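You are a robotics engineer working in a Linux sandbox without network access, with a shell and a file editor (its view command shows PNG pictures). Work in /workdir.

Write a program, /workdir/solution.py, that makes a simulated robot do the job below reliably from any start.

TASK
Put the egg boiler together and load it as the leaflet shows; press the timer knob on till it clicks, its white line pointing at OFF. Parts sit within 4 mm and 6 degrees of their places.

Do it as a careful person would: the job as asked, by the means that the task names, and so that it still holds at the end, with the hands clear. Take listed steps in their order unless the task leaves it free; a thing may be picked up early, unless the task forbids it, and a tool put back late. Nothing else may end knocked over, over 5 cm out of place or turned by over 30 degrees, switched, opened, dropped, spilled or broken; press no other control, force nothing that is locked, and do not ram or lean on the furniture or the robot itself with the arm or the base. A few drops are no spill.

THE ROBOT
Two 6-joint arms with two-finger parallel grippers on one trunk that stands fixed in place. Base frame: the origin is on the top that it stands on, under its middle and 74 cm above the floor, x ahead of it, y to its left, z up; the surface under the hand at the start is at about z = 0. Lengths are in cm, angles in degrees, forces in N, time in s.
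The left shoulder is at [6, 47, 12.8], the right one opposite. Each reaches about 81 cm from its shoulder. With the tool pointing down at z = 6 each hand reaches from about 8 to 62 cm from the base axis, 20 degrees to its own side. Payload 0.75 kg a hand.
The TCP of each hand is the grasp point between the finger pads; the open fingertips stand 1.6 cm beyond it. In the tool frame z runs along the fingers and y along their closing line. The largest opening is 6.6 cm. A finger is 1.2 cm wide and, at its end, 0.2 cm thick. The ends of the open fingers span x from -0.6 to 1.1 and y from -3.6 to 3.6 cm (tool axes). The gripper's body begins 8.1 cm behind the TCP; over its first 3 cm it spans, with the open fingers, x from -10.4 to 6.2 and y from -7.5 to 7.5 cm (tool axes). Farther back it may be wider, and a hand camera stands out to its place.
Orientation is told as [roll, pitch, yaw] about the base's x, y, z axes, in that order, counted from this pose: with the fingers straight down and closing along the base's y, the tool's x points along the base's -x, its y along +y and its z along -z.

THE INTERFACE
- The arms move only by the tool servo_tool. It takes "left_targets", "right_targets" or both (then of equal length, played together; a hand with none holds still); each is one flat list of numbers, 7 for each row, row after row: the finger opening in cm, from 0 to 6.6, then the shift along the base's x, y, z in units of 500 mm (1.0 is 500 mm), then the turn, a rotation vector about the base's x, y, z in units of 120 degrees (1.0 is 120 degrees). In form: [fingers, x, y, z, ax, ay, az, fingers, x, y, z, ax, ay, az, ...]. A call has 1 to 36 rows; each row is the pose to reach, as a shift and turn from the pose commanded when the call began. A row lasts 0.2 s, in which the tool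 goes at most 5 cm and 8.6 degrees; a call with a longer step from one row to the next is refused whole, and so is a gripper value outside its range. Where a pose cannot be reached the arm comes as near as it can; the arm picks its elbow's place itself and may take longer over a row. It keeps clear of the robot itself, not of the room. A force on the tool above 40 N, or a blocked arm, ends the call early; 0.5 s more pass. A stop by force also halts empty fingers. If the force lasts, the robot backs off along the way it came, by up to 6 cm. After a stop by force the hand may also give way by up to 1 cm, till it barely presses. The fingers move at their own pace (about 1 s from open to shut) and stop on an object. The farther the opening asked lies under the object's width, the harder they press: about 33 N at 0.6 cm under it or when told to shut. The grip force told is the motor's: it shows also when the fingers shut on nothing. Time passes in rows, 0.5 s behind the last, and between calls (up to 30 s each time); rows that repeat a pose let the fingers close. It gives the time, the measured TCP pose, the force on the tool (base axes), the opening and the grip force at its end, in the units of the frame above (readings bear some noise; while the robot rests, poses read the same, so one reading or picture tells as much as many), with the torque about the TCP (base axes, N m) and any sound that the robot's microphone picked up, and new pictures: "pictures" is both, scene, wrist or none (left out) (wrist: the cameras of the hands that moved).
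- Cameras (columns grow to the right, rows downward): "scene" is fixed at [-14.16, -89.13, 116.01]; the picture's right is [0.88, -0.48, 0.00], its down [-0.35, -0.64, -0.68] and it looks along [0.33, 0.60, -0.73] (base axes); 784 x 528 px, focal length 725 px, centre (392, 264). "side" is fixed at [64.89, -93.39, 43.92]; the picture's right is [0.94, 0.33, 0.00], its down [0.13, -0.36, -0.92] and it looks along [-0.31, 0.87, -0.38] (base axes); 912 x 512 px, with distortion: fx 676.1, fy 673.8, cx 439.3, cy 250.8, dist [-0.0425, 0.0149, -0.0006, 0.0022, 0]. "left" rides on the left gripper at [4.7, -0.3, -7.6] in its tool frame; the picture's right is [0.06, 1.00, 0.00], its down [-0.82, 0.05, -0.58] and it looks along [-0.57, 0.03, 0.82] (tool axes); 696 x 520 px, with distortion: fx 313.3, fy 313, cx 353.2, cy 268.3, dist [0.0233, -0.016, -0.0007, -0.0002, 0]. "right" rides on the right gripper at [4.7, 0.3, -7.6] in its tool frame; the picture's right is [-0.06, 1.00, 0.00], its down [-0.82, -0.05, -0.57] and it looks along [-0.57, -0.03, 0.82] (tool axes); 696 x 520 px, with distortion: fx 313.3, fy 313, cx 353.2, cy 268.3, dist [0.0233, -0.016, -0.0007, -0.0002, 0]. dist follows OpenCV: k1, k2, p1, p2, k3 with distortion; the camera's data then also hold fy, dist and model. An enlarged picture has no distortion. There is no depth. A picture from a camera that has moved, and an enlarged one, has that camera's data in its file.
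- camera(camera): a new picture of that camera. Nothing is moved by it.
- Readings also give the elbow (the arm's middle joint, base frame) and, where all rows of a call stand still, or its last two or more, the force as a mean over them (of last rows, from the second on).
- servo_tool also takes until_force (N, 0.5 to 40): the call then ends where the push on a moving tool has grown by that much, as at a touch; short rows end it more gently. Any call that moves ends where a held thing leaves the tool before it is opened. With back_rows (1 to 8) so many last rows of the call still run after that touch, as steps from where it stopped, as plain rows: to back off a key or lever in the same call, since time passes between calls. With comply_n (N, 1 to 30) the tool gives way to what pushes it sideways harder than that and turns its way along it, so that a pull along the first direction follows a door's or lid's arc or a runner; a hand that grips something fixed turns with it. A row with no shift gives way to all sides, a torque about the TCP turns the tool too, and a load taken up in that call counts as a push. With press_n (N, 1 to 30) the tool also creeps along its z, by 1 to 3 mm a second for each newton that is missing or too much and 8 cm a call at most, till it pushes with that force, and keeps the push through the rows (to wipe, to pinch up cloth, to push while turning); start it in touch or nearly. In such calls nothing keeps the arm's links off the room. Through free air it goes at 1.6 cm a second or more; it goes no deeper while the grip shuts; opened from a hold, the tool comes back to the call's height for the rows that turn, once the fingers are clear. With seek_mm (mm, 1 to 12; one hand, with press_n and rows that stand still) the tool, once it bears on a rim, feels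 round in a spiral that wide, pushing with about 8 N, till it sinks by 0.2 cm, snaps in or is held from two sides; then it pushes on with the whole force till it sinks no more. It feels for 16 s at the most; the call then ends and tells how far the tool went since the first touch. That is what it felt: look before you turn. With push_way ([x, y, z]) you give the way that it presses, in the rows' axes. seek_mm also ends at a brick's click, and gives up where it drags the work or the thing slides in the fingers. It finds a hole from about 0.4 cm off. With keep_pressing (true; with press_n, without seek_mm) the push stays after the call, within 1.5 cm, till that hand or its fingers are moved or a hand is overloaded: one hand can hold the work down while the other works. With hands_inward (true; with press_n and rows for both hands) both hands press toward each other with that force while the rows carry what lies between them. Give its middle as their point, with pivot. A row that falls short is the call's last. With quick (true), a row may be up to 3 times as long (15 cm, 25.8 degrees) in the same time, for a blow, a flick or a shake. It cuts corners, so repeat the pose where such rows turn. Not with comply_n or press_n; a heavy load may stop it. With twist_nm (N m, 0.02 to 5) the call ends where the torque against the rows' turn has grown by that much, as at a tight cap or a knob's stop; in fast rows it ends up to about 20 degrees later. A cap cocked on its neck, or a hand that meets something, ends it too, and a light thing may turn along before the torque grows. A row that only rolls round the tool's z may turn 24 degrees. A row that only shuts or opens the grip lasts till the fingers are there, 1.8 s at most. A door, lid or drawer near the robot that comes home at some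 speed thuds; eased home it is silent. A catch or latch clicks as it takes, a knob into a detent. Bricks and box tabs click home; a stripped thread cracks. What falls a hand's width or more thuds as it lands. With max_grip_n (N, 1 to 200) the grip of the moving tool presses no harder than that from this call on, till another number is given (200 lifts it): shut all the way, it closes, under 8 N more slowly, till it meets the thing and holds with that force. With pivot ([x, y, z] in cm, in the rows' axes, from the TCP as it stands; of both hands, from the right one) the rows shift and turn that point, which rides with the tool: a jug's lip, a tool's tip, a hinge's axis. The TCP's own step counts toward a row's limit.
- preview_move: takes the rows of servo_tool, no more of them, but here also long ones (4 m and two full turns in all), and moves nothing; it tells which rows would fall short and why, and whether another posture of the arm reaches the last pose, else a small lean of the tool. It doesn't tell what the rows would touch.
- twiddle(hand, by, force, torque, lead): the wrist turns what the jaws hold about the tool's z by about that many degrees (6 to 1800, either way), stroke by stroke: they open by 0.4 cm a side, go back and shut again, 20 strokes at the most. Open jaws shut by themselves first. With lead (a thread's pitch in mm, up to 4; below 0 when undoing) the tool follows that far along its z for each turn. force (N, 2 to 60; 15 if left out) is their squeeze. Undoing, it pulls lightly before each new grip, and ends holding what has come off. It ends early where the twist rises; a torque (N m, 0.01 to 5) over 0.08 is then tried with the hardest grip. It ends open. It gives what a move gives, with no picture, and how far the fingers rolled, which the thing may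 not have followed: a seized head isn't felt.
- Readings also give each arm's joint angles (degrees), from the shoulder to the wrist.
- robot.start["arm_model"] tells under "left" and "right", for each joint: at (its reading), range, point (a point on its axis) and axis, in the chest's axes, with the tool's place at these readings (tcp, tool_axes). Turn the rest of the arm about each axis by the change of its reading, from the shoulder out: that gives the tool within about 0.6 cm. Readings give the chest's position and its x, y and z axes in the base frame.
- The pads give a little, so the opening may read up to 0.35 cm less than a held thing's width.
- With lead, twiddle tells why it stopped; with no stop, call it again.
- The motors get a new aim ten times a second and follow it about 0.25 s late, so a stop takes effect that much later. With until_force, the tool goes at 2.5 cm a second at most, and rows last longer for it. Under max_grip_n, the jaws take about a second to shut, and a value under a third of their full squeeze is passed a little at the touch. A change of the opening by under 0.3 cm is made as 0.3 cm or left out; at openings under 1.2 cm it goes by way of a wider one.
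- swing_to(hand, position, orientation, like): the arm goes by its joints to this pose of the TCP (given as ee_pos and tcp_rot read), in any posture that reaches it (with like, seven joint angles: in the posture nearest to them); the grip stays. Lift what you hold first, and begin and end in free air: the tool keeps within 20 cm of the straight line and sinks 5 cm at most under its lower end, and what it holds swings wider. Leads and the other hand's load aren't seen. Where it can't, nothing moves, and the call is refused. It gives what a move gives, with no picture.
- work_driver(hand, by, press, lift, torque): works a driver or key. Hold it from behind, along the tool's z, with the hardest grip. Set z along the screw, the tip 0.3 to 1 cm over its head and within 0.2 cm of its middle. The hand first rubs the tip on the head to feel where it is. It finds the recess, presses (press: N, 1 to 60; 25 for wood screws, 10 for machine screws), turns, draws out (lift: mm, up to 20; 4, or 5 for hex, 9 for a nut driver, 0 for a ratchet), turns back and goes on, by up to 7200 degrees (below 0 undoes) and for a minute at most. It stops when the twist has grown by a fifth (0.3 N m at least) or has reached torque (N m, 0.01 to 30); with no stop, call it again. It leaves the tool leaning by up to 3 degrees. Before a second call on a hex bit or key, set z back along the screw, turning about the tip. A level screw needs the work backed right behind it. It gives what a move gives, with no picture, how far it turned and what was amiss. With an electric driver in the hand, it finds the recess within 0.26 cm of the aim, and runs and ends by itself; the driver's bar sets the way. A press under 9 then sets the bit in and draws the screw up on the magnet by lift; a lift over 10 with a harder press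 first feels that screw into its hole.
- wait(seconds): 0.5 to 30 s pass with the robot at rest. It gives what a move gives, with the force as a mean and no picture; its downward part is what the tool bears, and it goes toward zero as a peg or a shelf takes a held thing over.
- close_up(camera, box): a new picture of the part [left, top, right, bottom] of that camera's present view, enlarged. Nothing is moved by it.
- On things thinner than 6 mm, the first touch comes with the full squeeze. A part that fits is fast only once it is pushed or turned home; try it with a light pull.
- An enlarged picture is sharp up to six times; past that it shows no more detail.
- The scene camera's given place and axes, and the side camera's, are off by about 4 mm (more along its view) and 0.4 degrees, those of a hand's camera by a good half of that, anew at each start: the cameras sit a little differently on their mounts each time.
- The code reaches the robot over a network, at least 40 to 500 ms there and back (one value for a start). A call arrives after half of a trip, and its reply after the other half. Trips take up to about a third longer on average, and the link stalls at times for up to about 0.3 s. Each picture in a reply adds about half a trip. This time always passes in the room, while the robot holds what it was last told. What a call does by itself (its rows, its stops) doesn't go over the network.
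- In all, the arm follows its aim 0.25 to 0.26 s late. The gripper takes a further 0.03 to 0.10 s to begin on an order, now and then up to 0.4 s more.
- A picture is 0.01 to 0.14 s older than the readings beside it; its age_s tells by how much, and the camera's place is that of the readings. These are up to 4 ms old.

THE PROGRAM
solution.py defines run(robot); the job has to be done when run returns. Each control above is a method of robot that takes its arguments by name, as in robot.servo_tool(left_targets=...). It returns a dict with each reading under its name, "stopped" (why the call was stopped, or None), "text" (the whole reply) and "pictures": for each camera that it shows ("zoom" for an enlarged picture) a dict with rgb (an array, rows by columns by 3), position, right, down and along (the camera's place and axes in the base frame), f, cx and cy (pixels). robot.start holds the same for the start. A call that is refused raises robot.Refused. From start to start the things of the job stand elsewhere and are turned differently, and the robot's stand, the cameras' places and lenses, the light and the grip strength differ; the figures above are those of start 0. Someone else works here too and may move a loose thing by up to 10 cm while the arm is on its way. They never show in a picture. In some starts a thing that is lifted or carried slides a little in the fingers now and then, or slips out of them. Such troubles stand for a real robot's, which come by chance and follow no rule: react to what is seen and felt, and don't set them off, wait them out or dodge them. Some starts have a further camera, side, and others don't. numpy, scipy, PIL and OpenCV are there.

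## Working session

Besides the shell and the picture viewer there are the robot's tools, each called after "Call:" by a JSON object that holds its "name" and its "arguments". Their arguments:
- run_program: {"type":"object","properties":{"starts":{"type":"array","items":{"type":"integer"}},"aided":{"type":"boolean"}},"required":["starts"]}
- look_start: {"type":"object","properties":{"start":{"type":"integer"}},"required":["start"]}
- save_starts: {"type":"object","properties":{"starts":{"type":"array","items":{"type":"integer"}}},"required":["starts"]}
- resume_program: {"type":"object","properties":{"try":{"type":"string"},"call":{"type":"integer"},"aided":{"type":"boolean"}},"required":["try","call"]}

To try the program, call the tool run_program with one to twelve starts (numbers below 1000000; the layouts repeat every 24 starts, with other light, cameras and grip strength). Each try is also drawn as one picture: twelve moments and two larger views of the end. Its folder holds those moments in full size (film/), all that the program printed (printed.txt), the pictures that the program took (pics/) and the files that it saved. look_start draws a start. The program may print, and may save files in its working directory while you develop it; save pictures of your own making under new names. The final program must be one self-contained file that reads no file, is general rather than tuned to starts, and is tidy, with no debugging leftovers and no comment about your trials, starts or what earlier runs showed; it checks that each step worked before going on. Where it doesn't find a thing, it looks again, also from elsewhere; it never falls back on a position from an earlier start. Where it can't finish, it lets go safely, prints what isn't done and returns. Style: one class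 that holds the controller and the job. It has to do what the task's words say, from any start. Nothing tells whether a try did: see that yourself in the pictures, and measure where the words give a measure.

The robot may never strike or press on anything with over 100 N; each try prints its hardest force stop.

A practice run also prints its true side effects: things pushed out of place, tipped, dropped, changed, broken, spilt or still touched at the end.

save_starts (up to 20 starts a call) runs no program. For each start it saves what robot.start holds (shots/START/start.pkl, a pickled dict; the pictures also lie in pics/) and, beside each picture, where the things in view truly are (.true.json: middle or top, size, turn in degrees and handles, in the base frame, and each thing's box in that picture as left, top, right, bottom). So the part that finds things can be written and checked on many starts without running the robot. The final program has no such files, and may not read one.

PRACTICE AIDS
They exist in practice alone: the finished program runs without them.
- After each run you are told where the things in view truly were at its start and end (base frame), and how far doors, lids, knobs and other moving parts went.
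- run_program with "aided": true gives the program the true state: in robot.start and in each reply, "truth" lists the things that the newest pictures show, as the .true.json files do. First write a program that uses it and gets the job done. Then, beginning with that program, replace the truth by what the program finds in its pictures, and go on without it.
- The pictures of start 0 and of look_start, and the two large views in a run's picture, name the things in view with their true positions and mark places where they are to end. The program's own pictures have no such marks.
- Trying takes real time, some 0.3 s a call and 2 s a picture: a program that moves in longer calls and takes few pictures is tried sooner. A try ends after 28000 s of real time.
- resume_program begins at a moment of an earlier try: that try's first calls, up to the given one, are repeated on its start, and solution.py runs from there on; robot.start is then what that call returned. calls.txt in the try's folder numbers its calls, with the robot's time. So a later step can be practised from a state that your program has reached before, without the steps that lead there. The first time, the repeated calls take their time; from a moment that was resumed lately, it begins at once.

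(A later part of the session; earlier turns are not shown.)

```bash
cd /workdir && for d in runs/022_*; do echo "== $d"; grep -E "Trying|Stopping|FOLLOW|MISSING|Error|LOCATE" $d/printed.txt | cut -c1-260; grep -E "real " $d/printed.txt; done
```

```text
== runs/022_start0
[78 z41] FOLLOW True ['heard: snap']
[82 z43] FOLLOW True ['heard: pop']
Trying again: the egg 2 cannot be brought to its place.
[334 z132] LOCATE egg 2
Trying again: the egg 2 cannot be brought to its place.
[353 z139] LOCATE egg 2
Trying again: the cup 1 cannot be brought to its place.
[488 z190] LOCATE cup 1
real 1485 s {'servo_tool': 882, 'close_up': 234}
== runs/022_start1
[107 z51] FOLLOW True ['heard: snap']
Trying again: the dish cannot be brought to its place.
[133 z58] LOCATE dish
Trying again: the dish cannot be brought to its place.
[154 z65] LOCATE dish
Trying again: the egg 2 cannot be brought to its place.
[298 z120] LOCATE egg 2
Trying again: the egg 2 cannot be brought to its place.
[317 z127] LOCATE egg 2
real 1370 s {'servo_tool': 839, 'close_up': 222}
== runs/022_start10
[80 z41] FOLLOW False ['stops so far: 1, the hardest at 48 N', 'stopped in row 7 (right hand): the force on the tool passed its limit at 48 N (the readings are from after the stop); the commanded pose is now the measured one']
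[81 z41] FOLLOW True ['stops so far: 1, the hardest at 48 N']
[84 z43] FOLLOW True ['stops so far: 1, the hardest at 48 N']
[85 z43] FOLLOW True ['stops so far: 1, the hardest at 48 N']
[86 z43] FOLLOW True ['stops so far: 1, the hardest at 48 N']
[87 z43] FOLLOW True ['stops so far: 1, the hardest at 48 N']
[88 z43] FOLLOW True ['stops so far: 1, the hardest at 48 N']
[89 z43] FOLLOW True ['stops so far: 1, the hardest at 48 N']
[90 z43] FOLLOW True ['stops so far: 1, the hardest at 48 N']
[93 z45] FOLLOW True ['stops so far: 1, the hardest at 48 N']
[95 z46] FOLLOW True ['stops so far: 1, the hardest at 48 N']
[96 z46] FOLLOW True ['stops so far: 1, the hardest at 48 N']
[98 z47] FOLLOW True ['stops so far: 1, the hardest at 48 N']
[99 z47] FOLLOW True ['stops so far: 1, the hardest at 48 N']
[100 z47] FOLLOW True ['stops so far: 1, the hardest at 48 N']
[101 z47] FOLLOW True ['stops so far: 1, the hardest at 48 N']
[102 z47] FOLLOW True ['stops so far: 1, the hardest at 48 N']
[104 z48] FOLLOW True ['stops so far: 1, the hardest at 48 N']
[107 z50] FOLLOW True ['stops so far: 1, the hardest at 48 N']
[110 z52] FOLLOW True ['stops so far: 1, the hardest at 48 N']
[111 z52] FOLLOW True ['stops so far: 1, the hardest at 48 N']
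[112 z52] FOLLOW True ['stops so far: 1, the hardest at 48 N']
[113 z52] FOLLOW True ['stops so far: 1, the hardest at 48 N']
[114 z52] FOLLOW True ['stops so far: 1, the hardest at 48 N']
[117 z54] FOLLOW True ['stops so far: 1, the hardest at 48 N']
[118 z54] FOLLOW True ['stops so far: 1, the hardest at 48 N']
[119 z54] FOLLOW True ['heard: snap', 'stops so far: 1, the hardest at 48 N']
[120 z54] FOLLOW True ['stops so far: 1, the hardest at 48 N']
[123 z56] FOLLOW True ['stops so far: 1, the hardest at 48 N']
[124 z56] FOLLOW True ['stops so far: 1, the hardest at 48 N']
[125 z56] FOLLOW True ['stops so far: 1, the hardest at 48 N']
[126 z56] FOLLOW True ['stops so far: 1, the hardest at 48 N']
[127 z56] FOLLOW True ['stops so far: 1, the hardest at 48 N']
[128 z56] FOLLOW True ['stops so far: 1, the hardest at 48 N']
[129 z56] FOLLOW True ['stops so far: 1, the hardest at 48 N']
[132 z58] FOLLOW True ['stops so far: 1, the hardest at 48 N']
[133 z58] FOLLOW True ['stops so far: 1, the hardest at 48 N']
[135 z59] FOLLOW True ['stops so far: 1, the hardest at 48 N']
[137 z60] FOLLOW True ['stops so far: 1, the hardest at 48 N']
[138 z60] FOLLOW True ['stops so far: 1, the hardest at 48 N']
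[139 z60] FOLLOW True ['stops so far: 1, the hardest at 48 N']
[141 z61] FOLLOW True ['stops so far: 1, the hardest at 48 N']
[144 z63] FOLLOW True ['stops so far: 1, the hardest at 48 N']
[147 z65] FOLLOW True ['stops so far: 1, the hardest at 48 N']
[148 z65] FOLLOW True ['stops so far: 1, the hardest at 48 N']
[149 z65] FOLLOW True ['stops so far: 1, the hardest at 48 N']
[150 z65] FOLLOW True ['stops so far: 1, the hardest at 48 N']
[151 z65] FOLLOW True ['stops so far: 1, the hardest at 48 N']
[152 z65] FOLLOW True ['stops so far: 1, the hardest at 48 N']
[155 z67] FOLLOW True ['stops so far: 1, the hardest at 48 N']
[156 z67] FOLLOW True ['stops so far: 1, the hardest at 48 N']
[157 z67] FOLLOW True ['stops so far: 1, the hardest at 48 N']
[160 z69] FOLLOW True ['stops so far: 1, the hardest at 48 N']
[161 z69] FOLLOW True ['stops so far: 1, the hardest at 48 N']
[163 z70] FOLLOW True ['stops so far: 1, the hardest at 48 N']
[165 z71] FOLLOW True ['stops so far: 1, the hardest at 48 N']
[166 z71] FOLLOW True ['stops so far: 1, the hardest at 48 N']
[167 z71] FOLLOW True ['stops so far: 1, the hardest at 48 N']
[168 z71] FOLLOW True ['stops so far: 1, the hardest at 48 N']
[169 z71] FOLLOW True ['stops so far: 1, the hardest at 48 N']
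[170 z71] FOLLOW True ['stops so far: 1, the hardest at 48 N']
[171 z71] FOLLOW True ['stops so far: 1, the hardest at 48 N']
[173 z72] FOLLOW True ['stops so far: 1, the hardest at 48 N']
[176 z74] FOLLOW True ['stops so far: 1, the hardest at 48 N']
[179 z76] FOLLOW True ['stops so far: 1, the hardest at 48 N']
[180 z76] FOLLOW True ['stops so far: 1, the hardest at 48 N']
[181 z76] FOLLOW True ['stops so far: 1, the hardest at 48 N']
[182 z76] FOLLOW True ['stops so far: 1, the hardest at 48 N']
[183 z76] FOLLOW True ['stops so far: 1, the hardest at 48 N']
[184 z76] FOLLOW True ['stops so far: 1, the hardest at 48 N']
[187 z78] FOLLOW True ['stops so far: 1, the hardest at 48 N']
[188 z78] FOLLOW True ['stops so far: 1, the hardest at 48 N']
[189 z78] FOLLOW True ['stops so far: 1, the hardest at 48 N']
[190 z78] FOLLOW True ['stops so far: 1, the hardest at 48 N']
[191 z78] FOLLOW True ['stops so far: 1, the hardest at 48 N']
[192 z78] FOLLOW True ['stops so far: 1, the hardest at 48 N']
[193 z78] FOLLOW True ['stops so far: 1, the hardest at 48 N']
[197 z80] FOLLOW True ['stops so far: 1, the hardest at 48 N']
[199 z81] FOLLOW True ['stops so far: 1, the hardest at 48 N']
[201 z82] FOLLOW True ['stops so far: 1, the hardest at 48 N']
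[202 z82] FOLLOW True ['stops so far: 1, the hardest at 48 N']
[203 z82] FOLLOW True ['stops so far: 1, the hardest at 48 N']
[204 z82] FOLLOW True ['stops so far: 1, the hardest at 48 N']
[205 z82] FOLLOW True ['stops so far: 1, the hardest at 48 N']
[208 z83] FOLLOW True ['stops so far: 1, the hardest at 48 N']
[211 z85] FOLLOW True ['stops so far: 1, the hardest at 48 N']
[214 z87] FOLLOW True ['stops so far: 1, the hardest at 48 N']
[215 z87] FOLLOW True ['stops so far: 1, the hardest at 48 N']
[216 z87] FOLLOW True ['stops so far: 1, the hardest at 48 N']
[217 z87] FOLLOW True ['stops so far: 1, the hardest at 48 N']
[218 z87] FOLLOW True ['stops so far: 1, the hardest at 48 N']
[219 z87] FOLLOW True ['stops so far: 1, the hardest at 48 N']
[222 z89] FOLLOW True ['stops so far: 1, the hardest at 48 N']
[223 z89] FOLLOW True ['stops so far: 1, the hardest at 48 N']
[224 z89] FOLLOW True ['stops so far: 1, the hardest at 48 N']
[225 z89] FOLLOW True ['stops so far: 1, the hardest at 48 N']
[226 z89] FOLLOW True ['stops so far: 1, the hardest at 48 N']
[227 z89] FOLLOW True ['stops so far: 1, the hardest at 48 N']
[228 z89] FOLLOW True ['stops so far: 1, the hardest at 48 N']
[231 z91] FOLLOW True ['stops so far: 1, the hardest at 48 N']
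[233 z92] FOLLOW True ['stops so far: 1, the hardest at 48 N']
[235 z93] FOLLOW True ['stops so far: 1, the hardest at 48 N']
[236 z93] FOLLOW True ['stops so far: 1, the hardest at 48 N']
[237 z93] FOLLOW True ['stops so far: 1, the hardest at 48 N']
[238 z93] FOLLOW True ['stops so far: 1, the hardest at 48 N']
[239 z93] FOLLOW True ['stops so far: 1, the hardest at 48 N']
[240 z93] FOLLOW True ['stops so far: 1, the hardest at 48 N']
[243 z94] FOLLOW True ['stops so far: 1, the hardest at 48 N']
[246 z96] FOLLOW True ['stops so far: 1, the hardest at 48 N']
[249 z98] FOLLOW True ['stops so far: 1, the hardest at 48 N']
[250 z98] FOLLOW True ['stops so far: 1, the hardest at 48 N']
[251 z98] FOLLOW True ['stops so far: 1, the hardest at 48 N']
[254 z100] FOLLOW True ['stops so far: 1, the hardest at 48 N']
[255 z100] FOLLOW True ['stops so far: 1, the hardest at 48 N']
[256 z100] FOLLOW True ['stops so far: 1, the hardest at 48 N']
[257 z100] FOLLOW True ['stops so far: 1, the hardest at 48 N']
[258 z100] FOLLOW True ['stops so far: 1, the hardest at 48 N']
[259 z100] FOLLOW True ['stops so far: 1, the hardest at 48 N']
[260 z100] FOLLOW True ['stops so far: 1, the hardest at 48 N']
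[262 z100] FOLLOW True ['stops so far: 1, the hardest at 48 N']
[265 z102] FOLLOW True ['stops so far: 1, the hardest at 48 N']
[266 z102] FOLLOW True ['stops so far: 1, the hardest at 48 N']
[268 z103] FOLLOW True ['stops so far: 1, the hardest at 48 N']
[269 z103] FOLLOW True ['stops so far: 1, the hardest at 48 N']
[271 z104] FOLLOW True ['stops so far: 1, the hardest at 48 N']
[272 z104] FOLLOW True ['stops so far: 1, the hardest at 48 N']
[273 z104] FOLLOW True ['stops so far: 1, the hardest at 48 N']
[274 z104] FOLLOW True ['stops so far: 1, the hardest at 48 N']
[275 z104] FOLLOW True ['stops so far: 1, the hardest at 48 N']
[276 z104] FOLLOW True ['stops so far: 1, the hardest at 48 N']
[277 z104] FOLLOW True ['stops so far: 1, the hardest at 48 N']
[279 z105] FOLLOW True ['stops so far: 1, the hardest at 48 N']
[282 z107] FOLLOW True ['stops so far: 1, the hardest at 48 N']
[285 z109] FOLLOW True ['stops so far: 1, the hardest at 48 N']
[286 z109] FOLLOW True ['stops so far: 1, the hardest at 48 N']
[287 z109] FOLLOW True ['stops so far: 1, the hardest at 48 N']
[290 z111] FOLLOW True ['stops so far: 1, the hardest at 48 N']
[291 z111] FOLLOW True ['stops so far: 1, the hardest at 48 N']
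[292 z111] FOLLOW True ['stops so far: 1, the hardest at 48 N']
[295 z113] FOLLOW True ['stops so far: 1, the hardest at 48 N']
[297 z114] FOLLOW True ['stops so far: 1, the hardest at 48 N']
[298 z114] FOLLOW True ['stops so far: 1, the hardest at 48 N']
[299 z114] FOLLOW True ['stops so far: 1, the hardest at 48 N']
[301 z115] FOLLOW True ['stops so far: 1, the hardest at 48 N']
[302 z115] FOLLOW True ['stops so far: 1, the hardest at 48 N']
[303 z115] FOLLOW True ['stops so far: 1, the hardest at 48 N']
[304 z115] FOLLOW True ['stops so far: 1, the hardest at 48 N']
[306 z116] FOLLOW True ['stops so far: 1, the hardest at 48 N']
[309 z118] FOLLOW True ['stops so far: 1, the hardest at 48 N']
[312 z120] FOLLOW True ['stops so far: 1, the hardest at 48 N']
[313 z120] FOLLOW True ['stops so far: 1, the hardest at 48 N']
[316 z122] FOLLOW True ['stops so far: 1, the hardest at 48 N']
[317 z122] FOLLOW True ['stops so far: 1, the hardest at 48 N']
[318 z122] FOLLOW True ['stops so far: 1, the hardest at 48 N']
[319 z122] FOLLOW True ['stops so far: 1, the hardest at 48 N']
[320 z122] FOLLOW True ['stops so far: 1, the hardest at 48 N']
[321 z122] FOLLOW True ['stops so far: 1, the hardest at 48 N']
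[324 z124] FOLLOW True ['stops so far: 1, the hardest at 48 N']
[325 z124] FOLLOW True ['stops so far: 1, the hardest at 48 N']
[327 z125] FOLLOW True ['stops so far: 1, the hardest at 48 N']
[328 z125] FOLLOW True ['stops so far: 1, the hardest at 48 N']
[330 z126] FOLLOW True ['stops so far: 1, the hardest at 48 N']
[331 z126] FOLLOW True ['stops so far: 1, the hardest at 48 N']
[332 z126] FOLLOW True ['stops so far: 1, the hardest at 48 N']
[333 z126] FOLLOW True ['stops so far: 1, the hardest at 48 N']
[334 z126] FOLLOW True ['stops so far: 1, the hardest at 48 N']
[336 z127] FOLLOW True ['stops so far: 1, the hardest at 48 N']
[339 z129] FOLLOW True ['stops so far: 1, the hardest at 48 N']
[342 z131] FOLLOW True ['stops so far: 1, the hardest at 48 N']
[345 z133] FOLLOW True ['stops so far: 1, the hardest at 48 N']
[346 z133] FOLLOW True ['stops so far: 1, the hardest at 48 N']
[347 z133] FOLLOW True ['stops so far: 1, the hardest at 48 N']
[350 z135] FOLLOW True ['stops so far: 1, the hardest at 48 N']
[352 z136] FOLLOW True ['stops so far: 1, the hardest at 48 N']
[354 z137] FOLLOW True ['stops so far: 1, the hardest at 48 N']
[355 z137] FOLLOW True ['stops so far: 1, the hardest at 48 N']
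[356 z137] FOLLOW True ['stops so far: 1, the hardest at 48 N']
[358 z138] FOLLOW True ['stops so far: 1, the hardest at 48 N']
[361 z140] FOLLOW True ['stops so far: 1, the hardest at 48 N']
[364 z142] FOLLOW True ['stops so far: 1, the hardest at 48 N']
[365 z142] FOLLOW True ['stops so far: 1, the hardest at 48 N']
[366 z142] FOLLOW True ['stops so far: 1, the hardest at 48 N']
[367 z142] FOLLOW True ['stops so far: 1, the hardest at 48 N']
[368 z142] FOLLOW True ['stops so far: 1, the hardest at 48 N']
[369 z142] FOLLOW True ['stops so far: 1, the hardest at 48 N']
[372 z144] FOLLOW True ['stops so far: 1, the hardest at 48 N']
[373 z144] FOLLOW True ['stops so far: 1, the hardest at 48 N']
[374 z144] FOLLOW True ['stops so far: 1, the hardest at 48 N']
[377 z146] FOLLOW True ['stops so far: 1, the hardest at 48 N']
[379 z147] FOLLOW True ['stops so far: 1, the hardest at 48 N']
[380 z147] FOLLOW True ['stops so far: 1, the hardest at 48 N']
[382 z148] FOLLOW True ['stops so far: 1, the hardest at 48 N']
[383 z148] FOLLOW True ['stops so far: 1, the hardest at 48 N']
[384 z148] FOLLOW True ['stops so far: 1, the hardest at 48 N']
[385 z148] FOLLOW True ['stops so far: 1, the hardest at 48 N']
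[386 z148] FOLLOW True ['stops so far: 1, the hardest at 48 N']
[388 z149] FOLLOW True ['stops so far: 1, the hardest at 48 N']
[391 z151] FOLLOW True ['stops so far: 1, the hardest at 48 N']
[394 z153] FOLLOW True ['stops so far: 1, the hardest at 48 N']
[395 z153] FOLLOW True ['stops so far: 1, the hardest at 48 N']
[396 z153] FOLLOW True ['stops so far: 1, the hardest at 48 N']
[397 z153] FOLLOW True ['stops so far: 1, the hardest at 48 N']
[398 z153] FOLLOW True ['stops so far: 1, the hardest at 48 N']
[401 z155] FOLLOW True ['stops so far: 1, the hardest at 48 N']
[402 z155] FOLLOW True ['stops so far: 1, the hardest at 48 N']
[403 z155] FOLLOW True ['stops so far: 1, the hardest at 48 N']
[404 z155] FOLLOW True ['stops so far: 1, the hardest at 48 N']
[405 z155] FOLLOW True ['stops so far: 1, the hardest at 48 N']
[408 z157] FOLLOW True ['stops so far: 1, the hardest at 48 N']
[409 z157] FOLLOW True ['stops so far: 1, the hardest at 48 N']
[411 z158] FOLLOW True ['stops so far: 1, the hardest at 48 N']
[412 z158] FOLLOW True ['stops so far: 1, the hardest at 48 N']
[413 z158] FOLLOW True ['stops so far: 1, the hardest at 48 N']
[414 z158] FOLLOW True ['stops so far: 1, the hardest at 48 N']
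[415 z158] FOLLOW True ['stops so far: 1, the hardest at 48 N']
[417 z159] FOLLOW True ['stops so far: 1, the hardest at 48 N']
[418 z159] FOLLOW True ['stops so far: 1, the hardest at 48 N']
[419 z159] FOLLOW True ['stops so far: 1, the hardest at 48 N']
[421 z160] FOLLOW True ['stops so far: 1, the hardest at 48 N']
[424 z162] FOLLOW True ['stops so far: 1, the hardest at 48 N']
[427 z164] FOLLOW True ['stops so far: 1, the hardest at 48 N']
< truncated lines 244-400 >
... hardest at 40 N']
[330 z132] FOLLOW True ['stops so far: 1, the hardest at 40 N']
[332 z133] FOLLOW True ['stops so far: 1, the hardest at 40 N']
[333 z133] FOLLOW True ['stops so far: 1, the hardest at 40 N']
[334 z133] FOLLOW True ['stops so far: 1, the hardest at 40 N']
[335 z133] FOLLOW True ['stops so far: 1, the hardest at 40 N']
[336 z133] FOLLOW True ['stops so far: 1, the hardest at 40 N']
[337 z133] FOLLOW True ['stops so far: 1, the hardest at 40 N']
[339 z134] FOLLOW True ['stops so far: 1, the hardest at 40 N']
[342 z136] FOLLOW True ['stops so far: 1, the hardest at 40 N']
[345 z138] FOLLOW True ['stops so far: 1, the hardest at 40 N']
[346 z138] FOLLOW True ['stops so far: 1, the hardest at 40 N']
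[349 z140] FOLLOW True ['stops so far: 1, the hardest at 40 N']
[350 z140] FOLLOW True ['stops so far: 1, the hardest at 40 N']
[351 z140] FOLLOW True ['stops so far: 1, the hardest at 40 N']
[352 z140] FOLLOW True ['stops so far: 1, the hardest at 40 N']
[353 z140] FOLLOW True ['stops so far: 1, the hardest at 40 N']
[354 z140] FOLLOW True ['stops so far: 1, the hardest at 40 N']
[355 z140] FOLLOW True ['stops so far: 1, the hardest at 40 N']
[358 z142] FOLLOW True ['stops so far: 1, the hardest at 40 N']
[360 z143] FOLLOW True ['stops so far: 1, the hardest at 40 N']
[361 z143] FOLLOW True ['stops so far: 1, the hardest at 40 N']
[362 z143] FOLLOW True ['stops so far: 1, the hardest at 40 N']
[364 z144] FOLLOW True ['stops so far: 1, the hardest at 40 N']
[365 z144] FOLLOW True ['stops so far: 1, the hardest at 40 N']
[366 z144] FOLLOW True ['stops so far: 1, the hardest at 40 N']
[367 z144] FOLLOW True ['stops so far: 1, the hardest at 40 N']
[369 z145] FOLLOW True ['stops so far: 1, the hardest at 40 N']
[372 z147] FOLLOW True ['stops so far: 1, the hardest at 40 N']
[375 z149] FOLLOW True ['stops so far: 1, the hardest at 40 N']
[376 z149] FOLLOW True ['stops so far: 1, the hardest at 40 N']
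[377 z149] FOLLOW True ['stops so far: 1, the hardest at 40 N']
[380 z151] FOLLOW True ['stops so far: 1, the hardest at 40 N']
[381 z151] FOLLOW True ['stops so far: 1, the hardest at 40 N']
[382 z151] FOLLOW True ['stops so far: 1, the hardest at 40 N']
[383 z151] FOLLOW True ['stops so far: 1, the hardest at 40 N']
[386 z153] FOLLOW True ['stops so far: 1, the hardest at 40 N']
[388 z154] FOLLOW True ['stops so far: 1, the hardest at 40 N']
[389 z154] FOLLOW True ['stops so far: 1, the hardest at 40 N']
[391 z155] FOLLOW True ['stops so far: 1, the hardest at 40 N']
[392 z155] FOLLOW True ['stops so far: 1, the hardest at 40 N']
[393 z155] FOLLOW True ['stops so far: 1, the hardest at 40 N']
[394 z155] FOLLOW True ['stops so far: 1, the hardest at 40 N']
[396 z156] FOLLOW True ['stops so far: 1, the hardest at 40 N']
[399 z158] FOLLOW True ['stops so far: 1, the hardest at 40 N']
[402 z160] FOLLOW True ['stops so far: 1, the hardest at 40 N']
[403 z160] FOLLOW True ['stops so far: 1, the hardest at 40 N']
[404 z160] FOLLOW True ['stops so far: 1, the hardest at 40 N']
[405 z160] FOLLOW True ['stops so far: 1, the hardest at 40 N']
[406 z160] FOLLOW True ['stops so far: 1, the hardest at 40 N']
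[407 z160] FOLLOW True ['stops so far: 1, the hardest at 40 N']
[410 z162] FOLLOW True ['stops so far: 1, the hardest at 40 N']
[411 z162] FOLLOW True ['stops so far: 1, the hardest at 40 N']
[412 z162] FOLLOW True ['stops so far: 1, the hardest at 40 N']
[413 z162] FOLLOW True ['stops so far: 1, the hardest at 40 N']
[416 z164] FOLLOW True ['stops so far: 1, the hardest at 40 N']
[417 z164] FOLLOW True ['stops so far: 1, the hardest at 40 N']
[419 z165] FOLLOW True ['stops so far: 1, the hardest at 40 N']
[421 z166] FOLLOW True ['stops so far: 1, the hardest at 40 N']
[422 z166] FOLLOW True ['stops so far: 1, the hardest at 40 N']
[423 z166] FOLLOW True ['stops so far: 1, the hardest at 40 N']
[424 z166] FOLLOW True ['stops so far: 1, the hardest at 40 N']
[425 z166] FOLLOW True ['stops so far: 1, the hardest at 40 N']
[426 z166] FOLLOW True ['stops so far: 1, the hardest at 40 N']
[428 z167] FOLLOW True ['stops so far: 1, the hardest at 40 N']
[431 z169] FOLLOW True ['stops so far: 1, the hardest at 40 N']
[434 z171] FOLLOW True ['stops so far: 1, the hardest at 40 N']
[435 z171] FOLLOW True ['stops so far: 1, the hardest at 40 N']
[438 z173] FOLLOW True ['stops so far: 1, the hardest at 40 N']
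[439 z173] FOLLOW True ['stops so far: 1, the hardest at 40 N']
[440 z173] FOLLOW True ['stops so far: 1, the hardest at 40 N']
[441 z173] FOLLOW True ['stops so far: 1, the hardest at 40 N']
[442 z173] FOLLOW True ['stops so far: 1, the hardest at 40 N']
[443 z173] FOLLOW True ['stops so far: 1, the hardest at 40 N']
[446 z175] FOLLOW True ['stops so far: 1, the hardest at 40 N']
[448 z176] FOLLOW True ['stops so far: 1, the hardest at 40 N']
[449 z176] FOLLOW True ['stops so far: 1, the hardest at 40 N']
[450 z176] FOLLOW True ['stops so far: 1, the hardest at 40 N']
[452 z177] FOLLOW True ['stops so far: 1, the hardest at 40 N']
[453 z177] FOLLOW True ['stops so far: 1, the hardest at 40 N']
[454 z177] FOLLOW True ['stops so far: 1, the hardest at 40 N']
[455 z177] FOLLOW True ['stops so far: 1, the hardest at 40 N']
[456 z177] FOLLOW True ['stops so far: 1, the hardest at 40 N']
[458 z178] FOLLOW True ['stops so far: 1, the hardest at 40 N']
[461 z180] FOLLOW True ['stops so far: 1, the hardest at 40 N']
[464 z182] FOLLOW True ['stops so far: 1, the hardest at 40 N']
[465 z182] FOLLOW True ['stops so far: 1, the hardest at 40 N']
[468 z184] FOLLOW True ['stops so far: 1, the hardest at 40 N']
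[469 z184] FOLLOW True ['stops so far: 1, the hardest at 40 N']
[470 z184] FOLLOW True ['stops so far: 1, the hardest at 40 N']
[473 z186] FOLLOW True ['stops so far: 1, the hardest at 40 N']
[474 z186] FOLLOW True ['stops so far: 1, the hardest at 40 N']
[476 z187] FOLLOW True ['stops so far: 1, the hardest at 40 N']
[477 z187] FOLLOW True ['stops so far: 1, the hardest at 40 N']
[479 z188] FOLLOW True ['stops so far: 1, the hardest at 40 N']
[480 z188] FOLLOW True ['stops so far: 1, the hardest at 40 N']
[481 z188] FOLLOW True ['stops so far: 1, the hardest at 40 N']
[483 z189] FOLLOW True ['stops so far: 1, the hardest at 40 N']
[486 z191] FOLLOW True ['stops so far: 1, the hardest at 40 N']
[489 z193] FOLLOW True ['stops so far: 1, the hardest at 40 N']
[490 z193] FOLLOW True ['stops so far: 1, the hardest at 40 N']
[493 z195] FOLLOW True ['stops so far: 1, the hardest at 40 N']
[494 z195] FOLLOW True ['stops so far: 1, the hardest at 40 N']
[495 z195] FOLLOW True ['stops so far: 1, the hardest at 40 N']
[496 z195] FOLLOW True ['stops so far: 1, the hardest at 40 N']
[499 z197] FOLLOW True ['stops so far: 1, the hardest at 40 N']
[501 z198] FOLLOW True ['stops so far: 1, the hardest at 40 N']
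[502 z198] FOLLOW True ['stops so far: 1, the hardest at 40 N']
[504 z199] FOLLOW True ['stops so far: 1, the hardest at 40 N']
[505 z199] FOLLOW True ['stops so far: 1, the hardest at 40 N']
[506 z199] FOLLOW True ['stops so far: 1, the hardest at 40 N']
[508 z200] FOLLOW True ['stops so far: 1, the hardest at 40 N']
[511 z202] FOLLOW True ['stops so far: 1, the hardest at 40 N']
[514 z204] FOLLOW True ['stops so far: 1, the hardest at 40 N']
[515 z204] FOLLOW True ['stops so far: 1, the hardest at 40 N']
[516 z204] FOLLOW True ['stops so far: 1, the hardest at 40 N']
[517 z204] FOLLOW True ['stops so far: 1, the hardest at 40 N']
[518 z204] FOLLOW True ['stops so far: 1, the hardest at 40 N']
[521 z206] FOLLOW True ['stops so far: 1, the hardest at 40 N']
[522 z206] FOLLOW True ['stops so far: 1, the hardest at 40 N']
[523 z206] FOLLOW True ['stops so far: 1, the hardest at 40 N']
[526 z208] FOLLOW True ['stops so far: 1, the hardest at 40 N']
[528 z209] FOLLOW True ['stops so far: 1, the hardest at 40 N']
[530 z210] FOLLOW True ['stops so far: 1, the hardest at 40 N']
[531 z210] FOLLOW True ['stops so far: 1, the hardest at 40 N']
[532 z210] FOLLOW True ['stops so far: 1, the hardest at 40 N']
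[533 z210] FOLLOW True ['stops so far: 1, the hardest at 40 N']
[534 z210] FOLLOW True ['stops so far: 1, the hardest at 40 N']
[535 z210] FOLLOW True ['stops so far: 1, the hardest at 40 N']
[536 z210] FOLLOW True ['stops so far: 1, the hardest at 40 N']
[538 z211] FOLLOW True ['stops so far: 1, the hardest at 40 N']
[541 z213] FOLLOW True ['stops so far: 1, the hardest at 40 N']
[544 z215] FOLLOW True ['stops so far: 1, the hardest at 40 N']
[545 z215] FOLLOW True ['stops so far: 1, the hardest at 40 N']
[546 z215] FOLLOW True ['stops so far: 1, the hardest at 40 N']
[549 z217] FOLLOW True ['stops so far: 1, the hardest at 40 N']
[550 z217] FOLLOW True ['stops so far: 1, the hardest at 40 N']
[551 z217] FOLLOW True ['stops so far: 1, the hardest at 40 N']
[552 z217] FOLLOW True ['stops so far: 1, the hardest at 40 N']
[553 z217] FOLLOW True ['stops so far: 1, the hardest at 40 N']
[556 z219] FOLLOW True ['stops so far: 1, the hardest at 40 N']
[557 z219] FOLLOW True ['stops so far: 1, the hardest at 40 N']
[559 z220] FOLLOW True ['stops so far: 1, the hardest at 40 N']
[561 z221] FOLLOW True ['stops so far: 1, the hardest at 40 N']
[562 z221] FOLLOW True ['stops so far: 1, the hardest at 40 N']
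[563 z221] FOLLOW True ['stops so far: 1, the hardest at 40 N']
[565 z222] FOLLOW True ['stops so far: 1, the hardest at 40 N']
[568 z224] FOLLOW True ['stops so far: 1, the hardest at 40 N']
[571 z226] FOLLOW True ['stops so far: 1, the hardest at 40 N']
[572 z226] FOLLOW True ['stops so far: 1, the hardest at 40 N']
[573 z226] FOLLOW True ['stops so far: 1, the hardest at 40 N']
[574 z226] FOLLOW True ['stops so far: 1, the hardest at 40 N']
[575 z226] FOLLOW True ['stops so far: 1, the hardest at 40 N']
[576 z226] FOLLOW True ['stops so far: 1, the hardest at 40 N']
[579 z228] FOLLOW True ['stops so far: 1, the hardest at 40 N']
[582 z230] FOLLOW True ['stops so far: 1, the hardest at 40 N']
[583 z230] FOLLOW True ['stops so far: 1, the hardest at 40 N']
[584 z230] FOLLOW True ['stops so far: 1, the hardest at 40 N']
[585 z230] FOLLOW True ['stops so far: 1, the hardest at 40 N']
[586 z230] FOLLOW True ['stops so far: 1, the hardest at 40 N']
[589 z232] FOLLOW True ['stops so far: 1, the hardest at 40 N']
[590 z232] FOLLOW True ['stops so far: 1, the hardest at 40 N']
[591 z232] FOLLOW True ['stops so far: 1, the hardest at 40 N']
[592 z232] FOLLOW True ['stops so far: 1, the hardest at 40 N']
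[593 z232] FOLLOW True ['stops so far: 1, the hardest at 40 N']
[594 z232] FOLLOW True ['stops so far: 1, the hardest at 40 N']
[595 z232] FOLLOW True ['stops so far: 1, the hardest at 40 N']
[596 z232] FOLLOW True ['stops so far: 1, the hardest at 40 N']
[599 z234] FOLLOW True ['stops so far: 1, the hardest at 40 N']
[600 z234] FOLLOW True ['stops so far: 1, the hardest at 40 N']
real 1551 s {'servo_tool': 946, 'close_up': 246}
== runs/022_start2
[77 z42] FOLLOW True ['heard: snap']
real 1285 s {'servo_tool': 774, 'close_up': 222}
== runs/022_start23
Trying again: the knob cannot be brought to its place.
[97 z43] LOCATE knob
[192 z76] FOLLOW True ['heard: snap']
[201 z78] FOLLOW False []
[208 z81] LOCATE dish
real 1677 s {'servo_tool': 1037, 'close_up': 320}
== runs/022_start4
[82 z43] FOLLOW True ['heard: snap']
[270 z109] FOLLOW False ['stopped in row 5 (left hand): the held thing left the tool; the commanded pose is now the measured one']
Trying again: the left arm was stopped: stopped in row 5 (left hand): the held thing left the tool; the commanded pose is now the measured one.
[272 z109] LOCATE egg 2
real 1470 s {'servo_tool': 884, 'close_up': 284}
== runs/022_start6
[74 z40] FOLLOW True ['heard: snap']
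Trying again: the egg 4 cannot be brought to its place.
[268 z113] LOCATE egg 4
[407 z170] FOLLOW False ['stops so far: 1, the hardest at 40 N', 'stopped in row 2 (right hand): the force on the tool passed its limit at 40 N (the readings are from after the stop); the commanded pose is now the measured one']
Trying again: the right arm was stopped: stopped in row 2 (right hand): the force on the tool passed its limit at 40 N (the readings are from after the stop); the commanded pose is now the measured one.
[408 z170] FOLLOW True ['stops so far: 1, the hardest at 40 N']
[409 z170] FOLLOW True ['stops so far: 1, the hardest at 40 N']
[410 z170] FOLLOW True ['stops so far: 1, the hardest at 40 N']
[411 z170] FOLLOW True ['stops so far: 1, the hardest at 40 N']
[412 z170] FOLLOW True ['stops so far: 1, the hardest at 40 N']
[412 z170] LOCATE lid
[413 z170] FOLLOW True ['stops so far: 1, the hardest at 40 N']
[416 z172] FOLLOW True ['stops so far: 1, the hardest at 40 N']
[419 z174] FOLLOW True ['stops so far: 1, the hardest at 40 N']
[421 z175] FOLLOW True ['stops so far: 1, the hardest at 40 N']
[423 z176] FOLLOW True ['stops so far: 1, the hardest at 40 N']
[424 z176] FOLLOW True ['stops so far: 1, the hardest at 40 N']
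[425 z176] FOLLOW True ['stops so far: 1, the hardest at 40 N']
[426 z176] FOLLOW True ['stops so far: 1, the hardest at 40 N']
[427 z176] FOLLOW True ['stops so far: 1, the hardest at 40 N']
[429 z177] FOLLOW True ['stops so far: 1, the hardest at 40 N']
[432 z179] FOLLOW True ['stops so far: 1, the hardest at 40 N']
[435 z181] FOLLOW True ['stops so far: 1, the hardest at 40 N']
[436 z181] FOLLOW True ['stops so far: 1, the hardest at 40 N']
[437 z181] FOLLOW True ['stops so far: 1, the hardest at 40 N']
[438 z181] FOLLOW True ['stops so far: 1, the hardest at 40 N']
[439 z181] FOLLOW True ['stops so far: 1, the hardest at 40 N']
[442 z183] FOLLOW True ['stops so far: 1, the hardest at 40 N']
[443 z183] FOLLOW True ['stops so far: 1, the hardest at 40 N']
[444 z183] FOLLOW True ['stops so far: 1, the hardest at 40 N']
[445 z183] FOLLOW True ['stops so far: 1, the hardest at 40 N']
[446 z183] FOLLOW True ['stops so far: 1, the hardest at 40 N']
[447 z183] FOLLOW True ['stops so far: 1, the hardest at 40 N']
[448 z183] FOLLOW True ['stops so far: 1, the hardest at 40 N']
[451 z185] FOLLOW True ['stops so far: 1, the hardest at 40 N']
[452 z185] FOLLOW True ['stops so far: 1, the hardest at 40 N']
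real 1240 s {'servo_tool': 779, 'close_up': 197}
== runs/022_start7
[74 z38] FOLLOW True ['heard: snap']
Trying again: the dish cannot be brought to its place.
[100 z45] LOCATE dish
real 1236 s {'servo_tool': 742, 'close_up': 213}
== runs/022_start9
[79 z39] FOLLOW True ['heard: snap']
[80 z39] FOLLOW True ['heard: pop']
[83 z41] FOLLOW True ['heard: snap']
[84 z41] FOLLOW True ['heard: pop']
[125 z56] FOLLOW False ['stopped in row 6 (left hand): the held thing left the tool; the commanded pose is now the measured one']
Trying again: the left arm was stopped: stopped in row 6 (left hand): the held thing left the tool; the commanded pose is now the measured one.
[127 z56] LOCATE egg rack
Trying again: the egg 3 is not seen in the fingers.
[183 z76] FOLLOW False []
[187 z76] LOCATE egg 3
real 1228 s {'servo_tool': 786, 'close_up': 204}
```

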